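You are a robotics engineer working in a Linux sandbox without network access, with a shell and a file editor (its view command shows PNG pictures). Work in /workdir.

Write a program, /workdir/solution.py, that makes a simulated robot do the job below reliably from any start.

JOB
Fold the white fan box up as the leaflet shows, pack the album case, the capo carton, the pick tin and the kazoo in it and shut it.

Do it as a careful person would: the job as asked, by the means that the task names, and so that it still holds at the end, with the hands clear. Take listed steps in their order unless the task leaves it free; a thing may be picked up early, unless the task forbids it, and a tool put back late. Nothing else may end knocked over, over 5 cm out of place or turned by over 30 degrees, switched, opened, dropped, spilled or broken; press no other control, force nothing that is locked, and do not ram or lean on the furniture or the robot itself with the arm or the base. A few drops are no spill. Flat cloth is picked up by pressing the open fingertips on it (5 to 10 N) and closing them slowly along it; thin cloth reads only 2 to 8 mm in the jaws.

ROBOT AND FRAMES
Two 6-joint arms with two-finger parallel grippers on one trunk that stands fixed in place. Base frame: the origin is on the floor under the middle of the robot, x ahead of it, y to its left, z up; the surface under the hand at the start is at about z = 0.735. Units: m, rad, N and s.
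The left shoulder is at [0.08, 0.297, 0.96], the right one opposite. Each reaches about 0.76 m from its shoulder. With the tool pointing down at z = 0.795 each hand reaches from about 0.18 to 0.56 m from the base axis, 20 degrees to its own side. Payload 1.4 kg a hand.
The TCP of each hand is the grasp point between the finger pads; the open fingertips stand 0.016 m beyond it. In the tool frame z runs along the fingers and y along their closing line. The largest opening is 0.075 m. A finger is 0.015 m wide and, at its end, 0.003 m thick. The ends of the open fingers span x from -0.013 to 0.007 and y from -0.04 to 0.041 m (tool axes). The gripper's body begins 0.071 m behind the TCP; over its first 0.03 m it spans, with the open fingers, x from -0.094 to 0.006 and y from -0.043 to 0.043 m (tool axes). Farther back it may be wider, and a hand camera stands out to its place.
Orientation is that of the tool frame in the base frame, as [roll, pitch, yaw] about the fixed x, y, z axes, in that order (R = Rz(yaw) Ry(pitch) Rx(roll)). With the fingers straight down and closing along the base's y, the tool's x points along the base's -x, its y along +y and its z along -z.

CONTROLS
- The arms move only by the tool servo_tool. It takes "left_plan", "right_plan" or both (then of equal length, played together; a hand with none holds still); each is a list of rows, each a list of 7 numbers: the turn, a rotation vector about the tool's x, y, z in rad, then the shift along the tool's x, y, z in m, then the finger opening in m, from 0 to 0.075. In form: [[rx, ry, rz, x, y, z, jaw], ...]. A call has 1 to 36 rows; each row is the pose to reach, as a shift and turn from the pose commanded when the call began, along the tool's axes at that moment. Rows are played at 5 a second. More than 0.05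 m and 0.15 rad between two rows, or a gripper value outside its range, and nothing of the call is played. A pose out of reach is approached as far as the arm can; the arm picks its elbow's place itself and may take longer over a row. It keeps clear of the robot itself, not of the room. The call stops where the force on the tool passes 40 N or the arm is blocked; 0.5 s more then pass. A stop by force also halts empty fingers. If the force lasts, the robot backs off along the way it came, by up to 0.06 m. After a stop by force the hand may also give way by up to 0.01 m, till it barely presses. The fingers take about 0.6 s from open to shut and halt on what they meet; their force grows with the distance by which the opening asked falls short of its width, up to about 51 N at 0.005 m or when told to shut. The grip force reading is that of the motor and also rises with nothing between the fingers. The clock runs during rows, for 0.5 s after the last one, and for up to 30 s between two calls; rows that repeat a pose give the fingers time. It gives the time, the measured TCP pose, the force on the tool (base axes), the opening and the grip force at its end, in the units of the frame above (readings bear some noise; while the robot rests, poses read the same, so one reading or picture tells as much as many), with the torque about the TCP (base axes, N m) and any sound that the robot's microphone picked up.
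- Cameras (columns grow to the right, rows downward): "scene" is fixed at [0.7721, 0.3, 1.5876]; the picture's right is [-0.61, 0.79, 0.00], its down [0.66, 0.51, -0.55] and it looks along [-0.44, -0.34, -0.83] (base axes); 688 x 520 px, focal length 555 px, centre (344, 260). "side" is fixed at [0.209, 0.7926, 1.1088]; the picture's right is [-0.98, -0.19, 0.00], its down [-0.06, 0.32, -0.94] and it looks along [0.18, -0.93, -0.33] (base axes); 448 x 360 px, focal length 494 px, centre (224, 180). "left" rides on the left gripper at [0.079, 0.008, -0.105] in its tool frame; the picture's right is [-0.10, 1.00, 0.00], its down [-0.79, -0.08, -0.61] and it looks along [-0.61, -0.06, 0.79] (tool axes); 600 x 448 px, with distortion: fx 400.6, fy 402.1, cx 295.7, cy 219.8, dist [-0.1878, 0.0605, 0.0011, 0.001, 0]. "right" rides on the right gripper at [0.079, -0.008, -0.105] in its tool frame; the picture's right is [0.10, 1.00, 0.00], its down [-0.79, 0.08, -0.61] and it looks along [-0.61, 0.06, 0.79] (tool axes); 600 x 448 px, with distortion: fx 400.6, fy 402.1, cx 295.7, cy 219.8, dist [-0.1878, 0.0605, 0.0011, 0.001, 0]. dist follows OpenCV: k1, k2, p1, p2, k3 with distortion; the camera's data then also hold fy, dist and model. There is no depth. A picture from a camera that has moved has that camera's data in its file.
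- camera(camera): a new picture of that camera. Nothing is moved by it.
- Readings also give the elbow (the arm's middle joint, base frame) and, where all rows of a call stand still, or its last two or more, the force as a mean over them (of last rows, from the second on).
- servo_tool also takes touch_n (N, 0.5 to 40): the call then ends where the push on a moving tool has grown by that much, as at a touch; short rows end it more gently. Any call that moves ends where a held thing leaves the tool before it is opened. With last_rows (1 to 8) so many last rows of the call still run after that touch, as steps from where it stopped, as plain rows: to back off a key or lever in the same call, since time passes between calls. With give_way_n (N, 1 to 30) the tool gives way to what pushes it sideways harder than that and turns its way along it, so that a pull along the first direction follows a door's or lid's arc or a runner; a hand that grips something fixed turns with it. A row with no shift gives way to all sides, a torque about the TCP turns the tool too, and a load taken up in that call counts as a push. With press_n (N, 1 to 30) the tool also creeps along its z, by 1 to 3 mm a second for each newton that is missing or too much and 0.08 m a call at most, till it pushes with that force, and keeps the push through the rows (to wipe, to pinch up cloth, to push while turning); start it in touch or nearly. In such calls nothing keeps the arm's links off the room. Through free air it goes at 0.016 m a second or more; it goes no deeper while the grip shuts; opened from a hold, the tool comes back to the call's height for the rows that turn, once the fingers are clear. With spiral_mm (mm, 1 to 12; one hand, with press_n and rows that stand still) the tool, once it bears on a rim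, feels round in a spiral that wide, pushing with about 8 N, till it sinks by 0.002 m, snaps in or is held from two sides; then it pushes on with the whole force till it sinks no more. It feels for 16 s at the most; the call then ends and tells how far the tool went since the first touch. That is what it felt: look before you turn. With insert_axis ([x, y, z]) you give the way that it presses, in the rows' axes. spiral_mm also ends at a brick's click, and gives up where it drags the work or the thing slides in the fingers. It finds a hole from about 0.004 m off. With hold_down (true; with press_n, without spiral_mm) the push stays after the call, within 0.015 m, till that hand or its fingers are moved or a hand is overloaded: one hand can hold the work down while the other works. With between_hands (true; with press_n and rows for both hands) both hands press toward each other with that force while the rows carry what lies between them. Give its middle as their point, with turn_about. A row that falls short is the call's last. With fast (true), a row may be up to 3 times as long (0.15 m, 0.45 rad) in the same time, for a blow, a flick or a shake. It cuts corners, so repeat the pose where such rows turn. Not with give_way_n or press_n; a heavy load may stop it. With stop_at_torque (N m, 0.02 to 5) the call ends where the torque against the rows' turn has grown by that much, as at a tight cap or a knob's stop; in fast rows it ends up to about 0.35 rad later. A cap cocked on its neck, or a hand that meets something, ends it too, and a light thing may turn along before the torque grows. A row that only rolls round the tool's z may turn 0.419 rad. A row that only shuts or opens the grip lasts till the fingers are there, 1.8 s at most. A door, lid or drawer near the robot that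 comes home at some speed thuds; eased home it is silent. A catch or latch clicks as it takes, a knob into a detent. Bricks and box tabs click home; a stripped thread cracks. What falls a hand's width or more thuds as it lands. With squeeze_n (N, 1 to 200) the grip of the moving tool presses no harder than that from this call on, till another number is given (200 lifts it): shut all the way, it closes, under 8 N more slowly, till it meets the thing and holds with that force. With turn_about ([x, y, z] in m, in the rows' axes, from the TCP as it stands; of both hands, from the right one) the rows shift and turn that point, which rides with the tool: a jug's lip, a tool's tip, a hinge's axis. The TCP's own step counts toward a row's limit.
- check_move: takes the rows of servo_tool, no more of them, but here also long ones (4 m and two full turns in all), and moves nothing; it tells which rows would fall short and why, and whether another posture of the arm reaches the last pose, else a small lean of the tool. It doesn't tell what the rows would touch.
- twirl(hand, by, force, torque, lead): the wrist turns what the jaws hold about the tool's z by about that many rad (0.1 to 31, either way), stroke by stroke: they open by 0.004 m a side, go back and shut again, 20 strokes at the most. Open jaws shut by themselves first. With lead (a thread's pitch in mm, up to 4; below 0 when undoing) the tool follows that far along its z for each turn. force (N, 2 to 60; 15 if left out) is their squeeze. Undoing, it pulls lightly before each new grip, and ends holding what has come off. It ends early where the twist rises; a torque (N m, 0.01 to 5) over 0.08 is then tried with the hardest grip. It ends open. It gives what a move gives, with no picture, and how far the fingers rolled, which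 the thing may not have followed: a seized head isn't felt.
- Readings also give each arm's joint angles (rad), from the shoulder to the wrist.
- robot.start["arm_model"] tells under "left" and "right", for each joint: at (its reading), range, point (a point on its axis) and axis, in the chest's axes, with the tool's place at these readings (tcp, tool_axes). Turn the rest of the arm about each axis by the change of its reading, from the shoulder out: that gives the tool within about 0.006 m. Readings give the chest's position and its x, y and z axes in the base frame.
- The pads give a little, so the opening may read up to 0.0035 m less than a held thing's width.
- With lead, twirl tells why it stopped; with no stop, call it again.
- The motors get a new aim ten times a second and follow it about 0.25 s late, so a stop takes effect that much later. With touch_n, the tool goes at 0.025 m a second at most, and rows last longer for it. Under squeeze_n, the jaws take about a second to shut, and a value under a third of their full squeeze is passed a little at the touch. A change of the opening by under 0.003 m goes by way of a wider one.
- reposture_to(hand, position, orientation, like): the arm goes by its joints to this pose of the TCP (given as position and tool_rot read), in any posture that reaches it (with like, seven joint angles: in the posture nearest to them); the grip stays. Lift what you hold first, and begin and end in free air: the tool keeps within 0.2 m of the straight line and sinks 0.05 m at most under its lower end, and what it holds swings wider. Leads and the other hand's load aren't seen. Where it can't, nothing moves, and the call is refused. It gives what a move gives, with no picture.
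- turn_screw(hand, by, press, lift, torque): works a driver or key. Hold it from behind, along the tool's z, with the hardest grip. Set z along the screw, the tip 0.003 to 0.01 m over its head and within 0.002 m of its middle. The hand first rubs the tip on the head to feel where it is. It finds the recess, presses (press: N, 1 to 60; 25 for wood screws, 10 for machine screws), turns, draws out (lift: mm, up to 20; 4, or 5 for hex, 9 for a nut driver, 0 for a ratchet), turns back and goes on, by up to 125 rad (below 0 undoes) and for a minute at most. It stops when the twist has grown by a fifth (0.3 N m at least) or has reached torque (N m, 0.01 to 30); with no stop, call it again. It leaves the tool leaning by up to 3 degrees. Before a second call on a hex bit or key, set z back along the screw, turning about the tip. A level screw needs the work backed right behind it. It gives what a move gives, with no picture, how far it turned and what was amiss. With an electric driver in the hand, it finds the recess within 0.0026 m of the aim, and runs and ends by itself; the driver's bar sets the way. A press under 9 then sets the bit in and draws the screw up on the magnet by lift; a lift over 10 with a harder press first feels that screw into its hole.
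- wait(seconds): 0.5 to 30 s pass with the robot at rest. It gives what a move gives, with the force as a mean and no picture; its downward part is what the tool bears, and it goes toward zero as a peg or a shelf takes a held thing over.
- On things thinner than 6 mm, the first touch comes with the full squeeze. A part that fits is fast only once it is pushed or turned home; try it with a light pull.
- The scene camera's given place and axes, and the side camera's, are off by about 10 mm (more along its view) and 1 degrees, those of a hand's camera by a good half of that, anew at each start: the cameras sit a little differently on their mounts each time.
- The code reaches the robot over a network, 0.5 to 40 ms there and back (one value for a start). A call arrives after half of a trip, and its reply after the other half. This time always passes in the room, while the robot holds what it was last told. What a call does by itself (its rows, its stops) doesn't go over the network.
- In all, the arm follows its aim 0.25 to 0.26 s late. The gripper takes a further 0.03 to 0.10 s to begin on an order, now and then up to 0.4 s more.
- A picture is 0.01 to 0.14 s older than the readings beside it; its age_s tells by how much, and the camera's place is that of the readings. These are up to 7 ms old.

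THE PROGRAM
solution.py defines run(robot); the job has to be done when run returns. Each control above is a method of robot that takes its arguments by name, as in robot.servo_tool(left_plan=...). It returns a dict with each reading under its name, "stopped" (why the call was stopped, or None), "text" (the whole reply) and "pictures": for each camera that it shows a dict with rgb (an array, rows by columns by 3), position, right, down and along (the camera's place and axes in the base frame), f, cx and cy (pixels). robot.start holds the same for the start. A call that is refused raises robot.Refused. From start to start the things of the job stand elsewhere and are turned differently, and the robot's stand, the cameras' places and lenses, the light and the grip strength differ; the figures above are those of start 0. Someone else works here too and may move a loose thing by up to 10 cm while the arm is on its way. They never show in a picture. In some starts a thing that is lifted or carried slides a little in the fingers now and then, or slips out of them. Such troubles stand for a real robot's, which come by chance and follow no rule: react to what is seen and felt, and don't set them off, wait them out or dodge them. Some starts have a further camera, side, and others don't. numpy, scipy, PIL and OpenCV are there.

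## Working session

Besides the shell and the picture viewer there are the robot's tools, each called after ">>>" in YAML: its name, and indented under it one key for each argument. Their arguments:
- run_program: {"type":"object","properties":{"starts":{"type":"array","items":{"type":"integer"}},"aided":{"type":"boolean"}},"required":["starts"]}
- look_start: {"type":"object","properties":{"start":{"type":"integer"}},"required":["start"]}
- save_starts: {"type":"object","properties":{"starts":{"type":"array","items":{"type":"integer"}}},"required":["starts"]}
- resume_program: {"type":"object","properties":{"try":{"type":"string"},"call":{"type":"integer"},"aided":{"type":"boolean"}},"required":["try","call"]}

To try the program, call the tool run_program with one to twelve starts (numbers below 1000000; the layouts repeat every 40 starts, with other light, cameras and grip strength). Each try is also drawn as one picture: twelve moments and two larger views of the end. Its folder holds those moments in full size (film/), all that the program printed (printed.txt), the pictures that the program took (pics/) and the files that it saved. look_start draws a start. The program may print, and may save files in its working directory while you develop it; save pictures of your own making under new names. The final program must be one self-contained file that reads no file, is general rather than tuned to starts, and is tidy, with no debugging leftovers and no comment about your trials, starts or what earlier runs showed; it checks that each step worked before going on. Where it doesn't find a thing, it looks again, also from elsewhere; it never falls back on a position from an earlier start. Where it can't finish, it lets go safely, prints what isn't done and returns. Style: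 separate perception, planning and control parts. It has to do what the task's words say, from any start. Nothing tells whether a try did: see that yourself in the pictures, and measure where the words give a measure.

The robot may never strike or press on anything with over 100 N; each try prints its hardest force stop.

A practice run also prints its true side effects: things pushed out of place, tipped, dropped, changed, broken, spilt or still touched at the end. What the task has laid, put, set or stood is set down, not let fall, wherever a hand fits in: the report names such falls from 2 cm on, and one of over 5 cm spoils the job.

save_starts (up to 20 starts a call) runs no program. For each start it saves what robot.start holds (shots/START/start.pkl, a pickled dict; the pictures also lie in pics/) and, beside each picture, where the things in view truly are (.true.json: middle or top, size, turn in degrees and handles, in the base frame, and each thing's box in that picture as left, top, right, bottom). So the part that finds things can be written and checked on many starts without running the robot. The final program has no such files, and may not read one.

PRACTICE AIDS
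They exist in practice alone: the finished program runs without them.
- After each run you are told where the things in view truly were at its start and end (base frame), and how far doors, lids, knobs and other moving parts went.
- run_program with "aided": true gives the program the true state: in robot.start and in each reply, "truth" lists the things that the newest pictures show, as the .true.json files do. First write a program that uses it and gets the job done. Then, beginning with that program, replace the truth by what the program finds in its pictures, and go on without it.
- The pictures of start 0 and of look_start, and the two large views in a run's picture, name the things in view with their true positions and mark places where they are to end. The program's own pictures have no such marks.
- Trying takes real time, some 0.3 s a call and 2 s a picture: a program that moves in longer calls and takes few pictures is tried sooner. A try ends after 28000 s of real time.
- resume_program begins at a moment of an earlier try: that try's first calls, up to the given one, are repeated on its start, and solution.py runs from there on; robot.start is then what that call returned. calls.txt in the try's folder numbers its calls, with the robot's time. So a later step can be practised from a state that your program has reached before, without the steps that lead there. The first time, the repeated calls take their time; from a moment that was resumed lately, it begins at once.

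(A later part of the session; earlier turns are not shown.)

```bash
cd /workdir && wc -l src/*.py && cat src/m_fold.py
```

```text
   157 src/a_geometry.py
   151 src/b_arm.py
   115 src/c_box.py
    39 src/d_goods.py
   488 src/e_vision.py
   123 src/f_room.py
   120 src/g_goods.py
   131 src/g_tracker.py
   112 src/h_ways.py
   725 src/i_styles.py
   350 src/j_planner.py
   172 src/k_control.py
   285 src/l_worker.py
   357 src/m_fold.py
   196 src/n_pack.py
    63 src/o_job.py
  3584 total
from l_worker import *
# ======================================================================================================================
# Skills: folding
# ======================================================================================================================

STANDING = {"far wall": 70, "near wall": 66, "far wing": 85, "near wing": 85, "flap": 56}
LEAST_TILT = 22
# Angles with their spreads: what the rolling of the inner wall should leave, what it may leave instead, a shut lid.
ROLLED = {"front wall": (91, 2), "wall top": (76, 5), "inner wall": (102, 5), "far wall": (87, 4), "near wall": (88, 2),
          "far front ear": (88, 2), "near front ear": (88, 2)}
SLACK_SIDES = {"far wall": (77, 4), "near wall": (77, 4), "far front ear": (80, 4), "near front ear": (80, 4)}
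UNROLLED = (*({**SLACK_SIDES, "front wall": (48, 9), "wall top": (55, 8), "inner wall": (inner, 12)}
              for inner in (5, 30, 60)),
            {**SLACK_SIDES, "front wall": (12, 6), "wall top": (75, 12), "inner wall": (2, 4), "far wall": (73, 4)})
SHUT_LID = {"back wall": (89, 2), "lid": (92, 2), "flap": (87, 2), "far wing": (90, 2), "near wing": (90, 2)}


class BoxFolder(Worker):
    def angle(self, name):
        return self.tracker.folds[name]

    def check_panel(self, folder):
        """Looks at what a folding move has done. A tilted tray may have tipped back, raising the lid to the hand."""
        tilt = self.angle("base")
        if tilt < 5:
            self.look(folder.hand)
            return
        self.doubt_tilt(0, 0.5)
        for name in WINGS:
            self.tracker.belief.loosen(name, 2 * (self.angle(name) > 60))
        self.rig.wait(1.5)
        if self.look("scene", folder.hand) and self.angle("back wall") > 5:
            self.foresee({"base": (0, 0.3), "back wall": (tilt, 6)}, {"base": (tilt, 4), "back wall": (0, 0.3)})
            self.do((folder, [raised(folder.hover(), 95, stride=15), Way(rows=6)]))
            self.look("scene", folder.hand)

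    def lift(self, task, name):
        """Raises a flat or nearly flat panel by some degrees."""
        lifter, = self.get_ready(task)
        angle = self.angle(name)
        self.foresee({name: (angle + 11, 4)}, {name: (angle, 2)}, {name: (angle + 24, 5)}, shift=5)
        if not (self.lift_flat(lifter) if angle < 5 else self.lift_further(lifter, angle)):
            self.foresee({name: (angle, 2)})
        self.do((lifter, lifter.let_go()), squeeze=FULL_SQUEEZE)
        self.check_panel(lifter)
        if self.angle(name) < angle + 4:
            self.failed.append(lifter)

    def land_beside_edge(self, lifter):
        """Sets the outer finger down until it stands close outside a flat panel. Returns where it stands."""
        wanted = aim = lifter.reach + lifter.GAP
        for _ in range(3):
            self.do((lifter, lifter.land(aim)), squeeze=FULL_SQUEEZE)
            x = self.felt(lifter, lifter.outer(lifter.opening))[0]
            if abs(x - wanted) < 2:
                break
            aim += 0.8 * (wanted - x)
        return x

    def lift_flat(self, lifter):
        """Tells whether the fingers got a grip."""
        self.do((lifter, lifter.close_gap(self.land_beside_edge(lifter))), squeeze=lifter.SQUEEZE)
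        width = self.rig.width(lifter.hand)
        self.do((lifter, lifter.take_flat_edge(self.felt(lifter, lifter.outer(width))[0], width)))
        if not self.await_grip(lifter, 7) or self.rig.width(lifter.hand) < lifter.reach:
            return False
        width = self.rig.width(lifter.hand)
        lifter = lifter.moved(self.felt(lifter, lifter.outer(width))[0] - lifter.reach)
        self.do((lifter, lifter.first_swing(width) + [Way(rows=12)]))
        return True

    def lift_further(self, lifter, angle):
        """Tells whether the fingers got a grip."""
        squeeze, press, pull = lifter.loads(angle)
        self.do((lifter, lifter.take_raised_edge(angle, press, pull)), squeeze=squeeze)
        if not self.await_grip(lifter, 3) and self.rig.width(lifter.hand) < 25:
            return False
        self.do((lifter, lifter.further_swing(angle) + [Way(rows=12)]))
        return True

    def bend(self, task, name):
        """Bends a raised panel over so far that it stays up."""
        bender, = self.get_ready(task)
        angle, is_wall = self.angle(name), "wall" in name
        self.foresee({name: (77 if is_wall else 65, 6)}, {name: (angle, 3)}, {name: (52, 7)})
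        self.do((bender, bender.take_raised_edge(angle, 11, 1) + bender.stand_up(angle)), squeeze=8)
        self.do((bender, bender.pinch()), squeeze=30)
        self.await_grip(bender, 15)
        self.do((bender, bender.bend()), squeeze=40)
        self.rig.wait(10 if is_wall else 2)
        self.do((bender, bender.let_go()), squeeze=FULL_SQUEEZE)
        self.check_panel(bender)

    def span_panel(self, folder):
        """Closes in on a standing panel from far enough off its crease to fold it over. Tells whether that worked."""
        x = folder.stand
        self.do((folder, folder.descend()))
        for _ in range(3):
            self.do((folder, folder.close_in(x)), squeeze=9)
            if not self.await_grip(folder, 6):
                return False
            width = self.rig.width(folder.hand)
            if width > 41:
                return True
            self.do((folder, folder.step_off(x)), squeeze=FULL_SQUEEZE)
            x -= min(47 - width, 15)
        return False

    def overfold(self, task, name):
        folder, = self.get_ready(task)
        angle = self.angle(name)
        self.foresee({name: (91, 5)}, {name: (angle, 3)}, {name: (78, 4)}, {name: (112, 8)})
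        if self.span_panel(folder):
            width = self.rig.arms[folder.hand].jaw = self.rig.width(folder.hand)
            folder = folder.moved(self.felt(folder, folder.outer(width))[0] - 1.5)
            self.do((folder, folder.fold_over(1.5 - width)), squeeze=FULL_SQUEEZE)
            self.rig.wait(6)
        self.do((folder, folder.let_go()), squeeze=FULL_SQUEEZE)
        self.check_panel(folder)

    def stand_panel_up(self, name):
        """One move toward a standing side wall, wing or flap. Tells whether it stands."""
        tasks = self.planner.stages[name]
        phase = int(np.searchsorted((30, 55)[:len(tasks) - 1], self.angle(name)))
        if not self.is_off_the_table(name):
            self.make_room(name, tasks[phase:])
        if self.is_off_the_table(name):
            self.tilt_tray(name, self.planner.tilting_again)
            return False
        (self.lift, self.bend, self.overfold)[phase](tasks[phase], name)
        return self.angle(name) > STANDING[name]

    def check_wings(self, _):
        """Folds the wings once more if the work on the flap has bent them back."""
        return all(self.angle(name) > STANDING[name] - 2 or self.stand_panel_up(name) for name in WINGS)

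    def is_off_the_table(self, name):
        """Whether a panel belongs to the lid while the tray isn't tilted enough to let the lid lie flat."""
        return "lid" in lineage(name) and self.angle("base") < LEAST_TILT

    def fold_ear(self, name):
        self.make_room(name, self.planner.stages[name])
        return self.sweep_ear(name, self.planner.stages[name][0])

    def sweep_ear(self, name, task):
        sweeper, holder = self.get_ready(task)
        angle, wall = self.angle(name), PANELS[name].parent
        lean = self.angle(wall)
        behind = sweeper.get_behind(angle, lean)
        self.foresee({name: (sweeper.rest, 6), wall: (lean - 2, 5)}, *({name: (a, 9)} for a in (angle, 30, 57, 105)))
        self.do((holder, holder.press()), (sweeper, behind[:1]))
        self.do((sweeper, behind + sweeper.sweep(angle, lean)))
        self.rig.wait(7)
        is_stuck = length(self.lag(sweeper)) > 20
        self.do((sweeper, sweeper.let_go(lean)))
        if name == "far front ear":
            self.do((sweeper, sweeper.right_wall(lean)))
        self.do((holder, holder.let_go()))
        self.look(sweeper.hand, holder.hand)
        if is_stuck or self.angle(name) < 74:
            self.failed.append(sweeper)
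        return not is_stuck and self.angle(name) > sweeper.least

    def hold_near_wall(self, holder):
        """Returns the holder for the wall as it stands, and its pose in the box frame."""
        holder = holder.for_folds(self.tracker.folds)
        self.pinch(holder)
        return holder, inverse(self.tracker.box) @ self.rig.aimed(holder.hand).tool

    def raise_front_wall(self, stage):
        self.make_room(stage, self.planner.stages[stage])
        scooper, holder = self.get_ready(self.planner.stages[stage][0])
        holder, held = self.hold_near_wall(holder)
        grip = self.grip_on_box(holder)
        self.foresee({"front wall": (45, 7), "wall top": (2, 2), "inner wall": (2, 2)},
                     {"front wall": (0, 3)}, {"front wall": (22, 9)}, shift=6)
        self.do((holder, holder.roll(held)))
        self.do((scooper, scooper.reach_under()))
        self.do((holder, [Way(held, rows=5), *holder.press(held, 3, 4)]), (scooper, scooper.catch_edge()))
        self.follow(holder, grip)
        self.do((scooper, scooper.raise_wall() + [Way(rows=15)]))
        self.follow(holder, grip)
        self.do((scooper, scooper.let_go()))
        self.do((holder, holder.let_go()))
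        self.look(scooper.hand, holder.hand)
        return self.angle("front wall") > 25

    def crease_wall_top(self, stage):
        self.make_room(stage, self.planner.stages[stage])
        creaser, holder = self.get_ready(self.planner.stages[stage][0])
        holder, held = self.hold_near_wall(holder)
        self.do((holder, holder.press(held, 3, 4)))
        if not self.look(creaser.hand):
            return False
        grip, angle = self.grip_on_box(holder), self.angle("front wall")
        self.foresee(*({"front wall": (12, 6), "wall top": (top, 8), "inner wall": (inner, 4 + inner / 4)}
                       for top, inner in ((62, 2), (5, 50), (20, 2))))
        self.do((creaser, creaser.press_flat(angle)))
        self.do((creaser, creaser.pinch()), squeeze=30)
        self.await_grip(creaser, 15)
        self.do((creaser, creaser.bend()), squeeze=40)
        self.rig.wait(8)
        self.follow(holder, grip)
        self.do((creaser, creaser.let_go()), squeeze=FULL_SQUEEZE)
        self.do((holder, holder.let_go()))
        self.look(creaser.hand, holder.hand)
        return self.angle("wall top") > 42

    def roll_inner_wall(self, tasks):
        roller, holder = self.get_ready(tasks[0])
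        holder, held = self.hold_near_wall(holder)
        self.do((holder, holder.press(held, 3, 4)))
        if not self.look(roller.hand):
            return
        front, top, inner = (self.angle(name) for name in ("front wall", "wall top", "inner wall"))
        self.foresee(ROLLED, *UNROLLED)
        self.do((roller, roller.get_behind(front, top, inner) + roller.raise_wall(front, 55, inner)))
        self.do((holder, holder.press(held, 93 - holder.angle, 5)))
        grip = self.grip_on_box(holder)
        self.do((roller, roller.raise_wall(55, 90, inner)))
        for force in (12, 14, 16, 18):
            self.follow(holder, grip)
            self.do((roller, roller.ease() + roller.press_in(force)), jolts=2)
            if self.felt(roller, roller.tip(-26))[1] < 40:
                self.do((roller, roller.descend()), jolts=2)
                self.follow(holder, grip)
                self.do((holder, [Way(pushes=[], rows=2), Way(jaw=14, rows=3)]))
                self.seat_tabs(roller)
                break
        self.do((roller, roller.let_go()))
        self.do((holder, holder.for_folds({"near wall": 89}).let_go()))
        self.look(roller.hand, holder.hand)

    def seat_tabs(self, seater):
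        """Nudges the inner wall on, a little farther each time, until its tabs drop into their slots."""
        self.do((seater, seater.close_in()))
        for opening in (11.3, 10.5, 9.7, 9, 8):
            if not self.rig.has_clicked:
                self.do((seater, seater.nudge(opening)))

    def get_over_roll(self, task):
        """Gets ready for a task at the rolled wall, which may spring open at any time until its tabs hold it."""
        self.doubts = UNROLLED
        part, = self.get_ready(task)
        if not self.is_rolled():
            raise Interrupted("the inner wall has sprung open")
        return part

    def reseat_tabs(self, tasks):
        seater = self.get_over_roll(tasks[1])
        self.tracker.unsettle(6, 2)
        self.do((seater, seater.straddle()))
        self.seat_tabs(seater)
        self.do((seater, seater.let_go()))

    def press_tabs(self, tasks):
        presser = self.get_over_roll(tasks[2])
        self.do((presser, presser.take(20)))
        if not self.rig.has_clicked:
            self.do((presser, presser.rock(25)))
        self.do((presser, presser.let_go()))

    def lock_front(self, stage):
        """Rolls the inner wall in and presses its tabs into their slots, which is heard."""
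        tasks = self.planner.stages[stage]
        if not self.rig.has_clicked:
            if not self.is_rolled() or self.planner.rate(tasks[1:], self.tracker.belief["box"]) < 0:
                self.make_room(stage, tasks)
            (self.reseat_tabs if self.is_rolled() else self.roll_inner_wall)(tasks)
        if not self.rig.has_clicked and self.is_rolled():
            self.press_tabs(tasks)
        if self.rig.has_clicked:
            self.tracker.lock(LOCKED)
            self.doubts = ()
        return self.rig.has_clicked

    def is_rolled(self):
        return sum(map(self.angle, ("front wall", "wall top", "inner wall"))) > 245

    def tilt_tray(self, stage, tasks):
        """Holds the lid down and tilts the tray so far that it stays up."""
        self.make_room(stage, tasks)
        tilter, holder = self.get_ready(tasks[0])
        angle = self.angle("base") + self.angle("back wall")
        self.do((holder, holder.press()))
        if angle > 5:
            self.foresee({"base": (angle, 4), "back wall": (0, 0.3)}, shift=10)
            if not self.look("scene", tilter.hand):
                return
            angle = self.angle("base")
        self.foresee({"base": (36, 5), "back wall": (0, 0.3)}, {"base": (angle, 2)}, {"base": (18, 7)},
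                     {"base": (0, 0.3), "back wall": (25, 9)}, shift=9)
        self.do((tilter, tilter.touch(angle)))
        try:
            self.do((tilter, tilter.tilt(angle)))
        except Interrupted:
            if tilter.angle_at(self.felt(tilter, tilter.tip(-4))) < 70:
                raise
            self.do((holder, holder.press()[-1:]))
        self.rig.wait(10)
        self.do((tilter, tilter.let_go(tilter.angle_at(self.felt(tilter, tilter.tip(-4))))))
        self.do((holder, [holder.at(2), Way(shifted(holder.at(holder.height - 20).tool, -80 * Y))]))
        self.look("scene", holder.hand)

    def is_back_creased(self):
        return self.angle("base") + self.angle("back wall") > 14

    def fold_back_wall(self, stage):
        """Where the back wall won't come up, the ear that stands out most is in its way."""
        self.tilt_tray(stage, self.planner.tilting_again if self.is_back_creased() else self.planner.stages[stage])
        if not self.is_back_creased():
            ear = min(EARS[:2], key=self.angle)
            self.make_room(stage, [self.planner.sweeping_again[ear]])
            self.sweep_ear(ear, self.planner.sweeping_again[ear])
            self.tracker.lock(LOCKED)
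        return self.angle("base") > LEAST_TILT

    def set_tray_down(self, stage):
        if self.angle("base") < 5:
            return True
        self.make_room(stage, self.planner.stages[stage])
        leveller, = self.get_ready(self.planner.stages[stage][0])
        angle = self.angle("base")
        self.foresee({"base": (0, 0.3), "back wall": (angle, 5)}, {"base": (angle, 4), "back wall": (0, 0.3)}, shift=8)
        self.do((leveller, leveller.push_down(angle)))
        self.look("scene", leveller.hand)
        return self.angle("base") < 5

    def is_shut(self):
        return self.angle("lid") > 85 and self.angle("back wall") > 80

    def shut_lid(self, stage):
        if self.is_shut():
            return True
        self.make_room(stage, self.planner.stages[stage])
        tucker, pusher = self.get_ready(self.planner.stages[stage][0])
        wall = self.angle("back wall")
        self.do((tucker, tucker.take(18)), (pusher, [pusher.hover(wall), pusher.behind(wall, 35, stride=20)]))
        self.check_holds(tucker)
        self.foresee(SHUT_LID, *({"back wall": (back, 7), "lid": (lid, 10), "flap": (66, 8)}
                                 for back, lid in ((wall, self.angle("lid")), (48, 10), (50, 45), (75, 75))))
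        self.do((pusher, pusher.raise_lid(wall)), (tucker, tucker.press(12, 3.5)))
        self.check_holds(tucker, pusher)
        self.do((tucker, tucker.stand_back()))
        self.do((pusher, [pusher.lower(55)]))
        stages = [(v, 88, (-push, -0.2 * push), 55, (0.8 * push, -3.5 - 0.3 * push))
                  for v, push in ((84, 2), (76, 5), (68, 5.5))]
        stages += [(67, z, (-5.5, 0), lid, (4.5, -press))
                   for lid, z, press in ((61, 80, 7), (67, 72, 8), (73, 68, 10), (79, 68, 12))]
        for v, z, on_flap, lid, on_lid in stages:
            self.do((tucker, [tucker.before_flap(v, z, on_flap, rows=4)]), (pusher, [pusher.lower(lid, on_lid)]))
            self.check_holds(tucker, pusher)
        self.do((tucker, tucker.withdraw()), (pusher, [pusher.lower(82, (0, -6))]))
        self.do((pusher, pusher.press_shut() + [Way(rows=12)]))
        self.do((pusher, [Way(pushes=[]), raised(pusher.press_shut()[0], 110)]))
        self.look("scene", pusher.hand)
        return self.is_shut()
```

```bash
cd /workdir && grep -n "^class \|^def " src/i_styles.py && sed -n '/^class Seater/,/^class Tilter/p' src/i_styles.py && sed -n '/^class Tucker/,/^class Handler/p' src/i_styles.py
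```

```text
10:class Part:
27:class Looker(Part):
42:class StancePart(Part):
51:class Folder(StancePart):
80:class Lifter(Folder):
146:class Bender(Folder):
169:class Overfolder(Folder):
213:def lowest_tip(axes):
220:class Presser(Part):
244:def blade_points(opening):
251:class Sweeper(Part):
321:class Pincher(StancePart):
349:class WallHolder(Pincher):
370:class FrontWorker(StancePart):
385:class Scooper(FrontWorker):
411:class Creaser(FrontWorker):
446:class Seater(FrontWorker):
471:class Roller(Seater):
510:class TopPresser(StancePart):
538:class Tilter(StancePart):
574:class Leveller(StancePart):
593:class LidPusher(StancePart):
629:class Tucker(TopPresser):
647:class Handler(StancePart):
class Seater(FrontWorker):
    """Pinches the inner wall, which hangs in the box, to the front wall."""
    works = ("front wall",)
    MIDDLE = END_CREASE - 3.5

    def hover(self):
        return self.way(self.MIDDLE - 8, 100, 0, self.tip(), jaw=50, pushes=[])

    def straddle(self):
        return [self.way(self.MIDDLE - 8, 14, 0, self.tip(), stride=18), Way(rows=2)]

    def close_in(self):
        return [self.way(self.MIDDLE, 8, 0, self.tip(), (0, -3), jaw=15, rows=6, gliding=True), Way(rows=3)]

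    @staticmethod
    def nudge(opening):
        return [Way(jaw=opening, rows=7), Way(jaw=opening + 3.2, rows=4)]

    def let_go(self):
        return [Way(jaw=30, pushes=[], rows=3), self.way(self.MIDDLE, 90, 0, self.tip())]

    def preview(self):
        return [self.hover(), self.close_in()[0]]


class Roller(Seater):
    """Rolls the inner wall over the ears and down into the box."""

    def on_inner_wall(self, front, top, inner, gap=0.0, rows=3):
        heading, push = front + top + inner, 0 if gap else np.interp(front, (10, 90), (1, 4))
        point = polar(53, front) + polar(7, front + top) + polar(12, heading) + polar(1.5 + gap, heading - 90)
        return self.inner_finger(*(point + [END_CREASE + 3, 1.5]), -40, np.interp(front, (15, 60), (20, 50)),
                                 polar(push, heading + 55), rows)

    def hover(self):
        return raised(self.on_inner_wall(15, 60, 3, 30), 70, jaw=20, pushes=[])

    def get_behind(self, front, top, inner):
        return [self.on_inner_wall(front, top, inner, 22, 5), Way(rows=2)]

    def raise_wall(self, start, end, inner):
        return [self.on_inner_wall(front, 64, inner + 3) for front in np.linspace(start, end, 5)[1:]]

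    def outer_finger(self, z, tilt, opening, force, rows=4):
        """With the outer finger against the front wall, the opening tells where the inner one presses."""
        return self.way(END_CREASE + 2.5, z, tilt, self.tip(opening / 2), force, jaw=opening, rows=rows, gliding=True)

    def ease(self):
        return [self.outer_finger(34, -40, 57, (-5, -3), 6), Way(rows=3)]

    def press_in(self, force):
        """The hand stays tilted, so that the table stops it before the inner finger slides off the wall's edge."""
        return [self.outer_finger(26, -33, 54, (-5, 1 - force)),
                self.outer_finger(9, -31, 52, (-3.5, -force), 5), Way(rows=3)]

    def descend(self):
        return [self.outer_finger(7, -26, 41, (-3, -7)), self.outer_finger(10, -15, 32, (-3, -4)),
                self.outer_finger(12, -5, 24, (-2, -2))]

    def preview(self):
        return [self.hover(), self.get_behind(12, 60, 3)[0], *self.raise_wall(12, 90, 3)[1::2], self.press_in(10)[1],
                self.descend()[-1], self.let_go()[-1]]


class TopPresser(StancePart):
    """Presses on the top of the front wall. The slanted fingertips take its outer edge between them."""
    works = ("front wall",)
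    OPENING = 11

    def on_edge(self, v, z, force=None, **options):
        return self.way(v, z, -45, self.tip(-self.OPENING / 2), force, **options)

    def hover(self):
        return self.on_edge(90, 115, (0, 0), jaw=self.OPENING)

    def press(self, force, pull=1.0):
        return [self.on_edge(75.5, 55, (-pull, -force), rows=int(force / 2.5)), Way(rows=2)]

    def rock(self, force):
        """Presses while it pushes in and pulls out by turns, which frees tabs that rub in their slots."""
        return [way for pull in (4, -2, 4, 0) for way in (self.on_edge(75.5, 55, (-pull, -force), rows=3), Way(rows=2))]

    def take(self, force):
        return [self.on_edge(76, 70, stride=15), Way(rows=2), self.on_edge(76, 55, (0, -2), rows=3)] + self.press(force)

    def let_go(self):
        return [self.on_edge(76, 55, (0, 0), rows=5, jaw=self.OPENING + 8), replace(self.hover(), jaw=None)]

    def preview(self):
        return [self.hover(), self.press(20)[0]]


class Tilter(StancePart):
class Tucker(TopPresser):
    """Holds the tray down while the lid comes up, then tucks the flap in behind the front wall."""
    works = ("front wall", "back wall")

    def before_flap(self, v, z, force=None, **options):
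        return self.way(v, z, -16, self.tip(-4), force, **options)

    def stand_back(self):
        return [self.let_go()[0], self.on_edge(92, 72), self.before_flap(108, 88, jaw=SHUT)]

    def withdraw(self):
        return [self.before_flap(80, 68, (0, 0), rows=4), self.before_flap(125, 90), self.before_flap(190, 130)]

    def preview(self):
        return [self.hover(), *self.press(12, 3)[:1] * 3, self.before_flap(67, 88, (-6, -1), jaw=SHUT),
                self.before_flap(66, 66, (-6, 0)), self.withdraw()[-1]]


class Handler(StancePart):
```

```bash
cd /workdir && cat src/l_worker.py src/h_ways.py
```

```text
from j_planner import *
from k_control import *
# ======================================================================================================================
# Skills: looking, getting into position and moving the box
# ======================================================================================================================

# Yaw, leans along u and v, the v looked at and the height of the views that tell how each arm truly stands.
SURVEY = {"right": ((0, 0, 0, 0, 170), (55, 0, 0, 40, 120), (90, 20, 0, -40, 100),
                    (-50, 0, 0, -220, 130), (15, 10, 25, 0, 110)),
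          "left": ((-45, 0, 0, 110, 170), (-95, 0, -10, 60, 130), (-10, 10, -30, 90, 100))}
WHOLE_TABLE = (np.array([420.0, -170.0, 0.0]), (250, 290, 80))
NEARBY = (130, 130, 32)


class Worker:
    """Joins perception, planning and control."""

    def __init__(self, robot):
        self.tracker = Tracker()
        self.rig = Rig(robot, self.tracker)
        self.planner = Planner(self.tracker)
        self.fixed_cameras = [camera for camera in ("scene", "side") if camera in robot.start["pictures"]]
        self.doubts = ()      # other states of the folds that the last move may have left
        self.looked = set()   # cameras that have looked since the last move
        self.busy = ()        # the parts that the hands are playing
        self.failed = []      # parts that didn't do what they should
        self.leeway = 0       # mm of the safety margins that may be given up, as the box can't be placed better

    def do(self, *paths, **options):
        """Plays pairs of a part and its ways, in the box frame, together."""
        self.looked = set()
        self.rig.move({part.hand: ways for part, ways in paths}, self.tracker.box, **options)

    def foresee(self, folds, *doubts, shift=4.0):
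        """Tells the tracker what the coming move should do to the folds, and what it may do instead."""
        self.tracker.unsettle(shift, shift / 3)
        self.tracker.expect(folds)
        self.doubts = doubts

    def doubt_tilt(self, *shares):
        """Takes note that a tilted tray may have sunk to shares of its tilt, which lifts the lid."""
        tilt = self.tracker.folds["base"]
        states = [{"base": (share * tilt, 0.3 + 0.4 * share * tilt), "back wall": ((1 - share) * tilt, 6)}
                  for share in shares]
        self.doubts = (*self.doubts, *(state for state in states if tilt > 5 and state not in self.doubts))

    def felt(self, part, contact):
        """Where a point of a hand is in the plane of its stance."""
        return part.stance.locate(inverse(self.tracker.box) @ self.rig.measured(part.hand), contact)

    def await_grip(self, part, force):
        """Gives slow jaws time to come up to a force, and tells whether they did."""
        for _ in range(3):
            if self.rig.grip_force(part.hand) < force:
                self.do((part, [Way(rows=3)]))
        return self.rig.grip_force(part.hand) >= force

    def lag(self, part):
        """The way from the fingertips to where they were sent, in the box frame."""
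        aimed, measured = (apply(tool, TIP_Z * Z)
                           for tool in (self.rig.aimed(part.hand).tool, self.rig.measured(part.hand)))
        return (aimed - measured) @ self.tracker.box[:3, :3]

    def check_holds(self, *parts):
        """Makes sure that hands which press on the box haven't slipped off it."""
        for part in parts:
            if length(self.lag(part)) > 22:
                raise Interrupted(f"the {part.hand} hand has slipped")

    # ---- Travel

    def routes(self, goals, order):
        """The least gap and the paths when the hands go to their goals one after the other."""
        postures, gaps, paths = {hand: self.rig.aimed(hand) for hand in HANDS}, [0.0], []
        for hand in order:
            goal = goals[hand]
            arrived = Posture(hand, joints_for(hand, goal.tool))
            distance, angle = separation(postures[hand].tool, goal.tool)
            if distance > 12 or angle > 4 or abs(goal.jaw - self.rig.arms[hand].jaw) > 1:
                opening = max(goal.jaw, self.rig.arms[hand].jaw)
                gap, tools = self.planner.route(postures[hand], goal.tool, postures[OTHER[hand]], opening)
                paths.append({hand: [Way(tool, [], goal.jaw, rows=1) for tool in tools] + [Way(rows=1)]})
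                gaps += [gap, arm_distance(arrived, postures[OTHER[hand]]) - 15]
                postures[hand] = arrived
        return min(gaps), paths

    def go_to(self, hovers):
        """Brings hands to ways given in the base frame, and parks the others."""
        self.rig.forget_stops()
        parked = {hand: Way(PARKED[hand], jaw=self.rig.arms[hand].jaw) for hand in HANDS}
        orders = (HANDS, HANDS[::-1]) if "left" not in hovers else (HANDS[::-1], HANDS)
        gap, paths = max((self.routes({**parked, **hovers}, order) for order in orders), key=lambda route: route[0])
        if gap < -10 and hovers:
            self.go_to({})
            gap, paths = max((self.routes({**parked, **hovers}, order) for order in orders), key=lambda route: route[0])
        for path in paths:
            self.looked = set()
            self.rig.move(path, squeeze=FULL_SQUEEZE)
            self.rig.check_arrival(*path)

    def hover(self, parts):
        self.busy = parts
        self.go_to({part.hand: replace(part.hover(), tool=self.tracker.box @ part.hover().tool) for part in parts})

    def extra_cost(self, part):
        """Prefers parts that haven't failed and that begin near where the hand is."""
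        joints = joints_for(part.hand, self.tracker.box @ part.hover().tool)
        return 10 * self.failed.count(part) + 1.5 * np.abs(joints - self.rig.aimed(part.hand).joints).max()

    def choose(self, task):
        return self.planner.choose(task, self.tracker.box[None], self.extra_cost)

    def get_ready(self, task):
        """Brings the best parts for a task over the box, and looks from there."""
        for _ in range(3):
            planned = self.tracker.box
            worth, parts = self.choose(task)
            if worth < -self.leeway:
                self.leeway = min(self.leeway + 5, 10)
                break
            self.hover(parts)
            if self.look(*(part.hand for part in parts)):
                distance, angle = separation(planned, self.tracker.box)
                if distance < 15 and angle < 5:
                    self.leeway *= worth < 0
                    return parts
        raise Interrupted("the box doesn't lie where the hands can work on it")

    def back_off(self):
        """Unloads the hands, lets go of what they pinch and lifts them off the box."""
        for hand in HANDS:
            tool, width = self.rig.measured(hand), self.rig.width(hand)
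            if tool[2, 3] < TABLE_Z + 190:
                opening = min(WIDEST, width + 25)
                drawn = Way(shifted(tool, -50 * tool[:3, 2]), stride=15)
                with suppress(Interrupted):
                    self.rig.move({hand: [Way(tool, [], rows=5), Way(jaw=opening, rows=4), drawn, raised(drawn, 40)]},
                                  squeeze=FULL_SQUEEZE)
        self.looked = set()
        self.tracker.unsettle(8, 3, 4)
        self.doubt_tilt(0)

    # ---- Looking

    def sees_box(self, *cameras):
        found = self.tracker.correct([self.rig.view(camera) for camera in cameras], self.doubts)
        if found:
            self.doubts = ()
            self.looked |= set(cameras)
        return found

    def look(self, *cameras):
        """Looks at the box. Tells whether it was in sight, so that the hands didn't have to leave and search."""
        cameras = [camera for camera in cameras if camera not in self.looked]
        if not cameras or self.sees_box(*cameras):
            return True
        self.tracker.unsettle(8, 3, 3)
        if self.sees_box("scene", *(camera for camera in cameras if camera != "scene")):
            return True
        self.back_off()
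        self.find_box((self.tracker.belief["box"].copy(), NEARBY), WHOLE_TABLE)
        return False

    def search_views(self):
        """Pictures of the table from one place after another."""
        if self.planner.room:
            self.go_to({})
        yield from (self.rig.view(camera) for camera in self.fixed_cameras)
        for hand, y in (("right", -180), ("left", 100), ("right", -360)):
            self.rig.reposture(hand, pose(DOWN, (290, y, 1020)))
            view = self.rig.view(hand)
            self.rig.reposture(hand, PARKED[hand])
            yield view

    def find_box(self, *areas):
        for view in self.search_views():
            self.tracker.note_posture(view)
            if any(self.tracker.search(view, *area, self.doubts) for area in areas):
                self.doubts = ()
                return view
        raise Unfinished("the box can't be found")

    def map_room(self, views):
        board, _ = max((search_board(self.tracker.belief, view) for view in views), key=lambda found: found[1])
        self.planner.room = Room(self.tracker.belief, views, board)

    def survey(self):
        for _ in range(4):
            with suppress(Interrupted):
                if self.gauge_blank():
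                    return
        raise Unfinished("the blank can't be measured")

    def gauge_blank(self):
        """Finds the flat blank, uses it as a gauge for the arms and cameras, and maps the table."""
        for hand in HANDS:
            self.rig.reposture(hand, PARKED[hand])
        self.tracker.belief = first_belief()
        self.map_room([self.find_box(WHOLE_TABLE)])
        seen = [sum(self.survey_view(hand, *style) for style in styles) for hand, styles in SURVEY.items()]
        self.go_to({"left": Way(pose(DOWN, (300, 190, 1000)), jaw=WIDEST)})
        overview = self.rig.view("left")
        self.go_to({})
        views = [self.rig.view(camera) for camera in self.fixed_cameras]
        if min(seen) < 2 or not self.tracker.correct(views[:1]):
            return False
        self.tracker.correct(views[1:] + [overview])
        self.map_room([views[0], overview])
        return True

    def survey_view(self, hand, yaw, lean_u, lean_v, v, height):
        worth, parts = self.choose(looking_task(hand, yaw, lean_u, lean_v, (0, v), height, {}))
        with suppress(Interrupted):
            if worth > 0:
                self.hover(parts)
                return self.tracker.gauge(self.rig.view(hand))
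        return False

    # ---- Sliding the box

    def pinch(self, pincher):
        """Takes a standing panel between the fingers."""
        self.do((pincher, pincher.take()), squeeze=FULL_SQUEEZE)
        self.tracker.unsettle(3, 1)
        self.tracker.belief.loosen(pincher.name, 3)
        if not self.await_grip(pincher, 15) or not 0.8 < self.rig.width(pincher.hand) < 5:
            raise Interrupted(f"the {pincher.name} isn't between the fingers")

    def grip_on_box(self, part):
        return inverse(self.rig.measured(part.hand)) @ self.tracker.box

    def follow(self, part, grip):
        """Moves the believed box along with the hand that holds it."""
        self.tracker.belief["box"][:] = place_of(self.rig.measured(part.hand) @ grip)

    def carry(self, goal):
        """Slides the box toward a place. Tells whether a hand is able to."""
        part, places = self.planner.plan_carry(goal, self.tracker.folds, self.extra_cost)
        if part:
            self.slide(part, places)
        return part is not None

    def slide(self, part, places):
        self.hover([part])
        if not self.look(part.hand) or length(self.tracker.belief["box"] - places[0]) > 15:
            return
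        if isinstance(part, Pincher):
            self.pinch(part)
        else:
            self.do((part, part.press()))
        grip, start = self.grip_on_box(part), self.tracker.belief["box"].copy()
        places[:, 2] += start[2] - places[0, 2]
        tool = inverse(self.tracker.box) @ self.rig.aimed(part.hand).tool
        heading = unit((places[-1] - start) * [1, 1, 0])
        pushes = None if isinstance(part, Pincher) else [(part.force * (0.45 * heading - Z), TIP_Z * Z)]
        slide = [Way(on_table(place) @ tool, pushes, stride=18) for place in np.linspace(start, places[-1], 5)[1:]]
        try:
            self.rig.move({part.hand: slide + [Way(rows=2)]}, holding=pushes is None)
        finally:
            self.follow(part, grip)
            slip = 3 if isinstance(part, Pincher) else 5 + 0.15 * length(places[-1] - start)
            self.tracker.unsettle(slip, slip / 2.5)
        self.do((part, part.let_go()))
        self.doubt_tilt(0)
        self.look(*["scene"] * bool(self.doubts), part.hand)

    def make_room(self, stage, tasks):
        """Slides the box until the hands can do the tasks that are left of a stage."""
        names = list(self.planner.stages)
        later = [self.planner.stages[name] for name in names[names.index(stage) + 1:][:5]]
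        for attempt in range(5):
            worth = self.planner.rate(tasks, self.tracker.belief["box"])
            if worth > 9 - 2 * attempt or not self.improve_place(tasks, later, worth):
                return

    def improve_place(self, tasks, later, worth):
        """Slides the box toward a place of more worth. Tells whether there was one that a hand could go for."""
        can_be_pinched = bool(pinching_task(self.tracker.folds).teams[0][0])
        for by_dragging in (False, True) if can_be_pinched else (True,):
            best, goal = self.planner.best_place(tasks, later, self.tracker.folds, by_dragging)
            if worth > max(best - 3, 1) or goal is None:
                break
            if self.carry(goal):
                return True
        return False
from c_box import *
from b_arm import *
# ======================================================================================================================
# Planning: paths of a hand
# ======================================================================================================================

DOWN = np.diag([-1.0, 1.0, -1.0])
SHUT = 2.0


@dataclass
class Way:
    """A point of a hand's path. What is left out stays as it was at the point before."""
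    tool: np.ndarray = None
    pushes: list = None       # pairs of a force and the point of the tool that exerts it
    jaw: float = None
    rows: int = 0             # 0: as many as the stride needs
    stride: float = 30.0
    gliding: bool = False     # the opening changes row by row, not at once

    def wrench(self, tool):
        """Force and moment about the TCP."""
        return sum((np.r_[force, cross(tool[:3, :3] @ point, force)] for force, point in self.pushes), np.zeros(6))


def turned_wrench(frames, wrenches):
    axes = np.swapaxes(frames[..., :3, :3], -1, -2)
    return np.concatenate([wrenches[..., :3] @ axes, wrenches[..., 3:] @ axes], -1)


def path_rows(ways, tool, wrench, jaw):
    """The pose, wrench and opening of each row of a path that begins in the given state."""
    rows = []
    for way in ways:
        next_tool = tool if way.tool is None else way.tool
        next_wrench = wrench if way.pushes is None else way.wrench(next_tool)
        next_jaw = jaw if way.jaw is None else way.jaw
        distance, angle = separation(tool, next_tool)
        count = way.rows or int(np.ceil(max(distance / way.stride, angle / 6,
                                            length((next_wrench - wrench)[:3]) / 4, 1)))
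        for share in np.arange(1, count + 1) / count:
            rows.append((between(tool, next_tool, share), wrench + share * (next_wrench - wrench),
                         jaw + share * (next_jaw - jaw) if way.gliding else next_jaw))
        tool, wrench, jaw = next_tool, next_wrench, next_jaw
    return rows


def path_points(ways):
    """The poses, wrenches and openings at the points of a path, as arrays."""
    rows = path_rows([replace(way, rows=1) for way in ways], ways[0].tool, np.zeros(6), SHUT)
    return [np.array(values) for values in zip(*rows)]


def pointing(yaw=0.0, lean_x=0.0, lean_y=0.0):
    """Tool axes with the fingers down but leaning toward x and y. At yaw 0 the camera is on the side of -x."""
    return rotation(np.radians([lean_y, -lean_x, 0])) @ turn(Z, yaw) @ DOWN


def placed(axes, contact, point):
    """The tool pose with these axes whose contact point lies at the point."""
    return pose(axes, np.asarray(point, float) - axes @ contact)


def raised(way, height, **options):
    return Way(shifted(way.tool, height * Z), **options)


@dataclass
class Stance:
    """A hand that works in the upright x-z plane of a frame, with its closing line in that plane.

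    facing is the side, along the frame's y, to which the fingers widen; the camera is on the other one.
    lean points the fingers toward that side, out of the plane; a tilt points them toward x, within it.
    """
    hand: str
    frame: np.ndarray
    facing: int
    lean: float = 0.0

    def tip(self, offset=0.0):
        """The point of the fingertips that comes down first, this far from their middle toward x."""
        return np.array([np.interp(self.lean, [-3, 3], [-8, 6]), -self.facing * offset, TIP_Z])

    def way(self, x, z, tilt, contact, force=None, **options):
        axes = turn(Y, -tilt) @ turn(Z, 90 * self.facing) @ DOWN @ turn(Y, -self.lean)
        if force is not None:
            options["pushes"] = [self.push(*force, contact)]
        return Way(self.frame @ placed(axes, contact, (x, 0, z)), **options)

    def push(self, x, z, contact):
        return self.frame[:3, :3] @ [x, 0, z], contact

    def locate(self, tool, contact):
        """x and z of a point of the tool."""
        return apply(inverse(self.frame) @ tool, contact)[::2]


def crease_frame(name, along, folds):
    """The frame on a panel's crease, with x into the unfolded panel, in the box frame. along is its u or v."""
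    panel = PANELS[name]
    origin = np.where(np.equal(panel.outward, 0), along, panel.crease)
    parent = panel_frames(np.eye(4), folds).get(panel.parent, np.eye(4))
    return parent @ pose(turn(Z, angle_of(*panel.outward)), (*origin, 0))


def lengthwise(hand, u, lean):
    """A stance whose x is the box's v, with the camera toward the near side."""
    return Stance(hand, pose(turn(Z, 90), (u, 0, 0)), -1, lean)


def polar(radius, degrees):
    return radius * np.array([cos(degrees), sin(degrees)])
```

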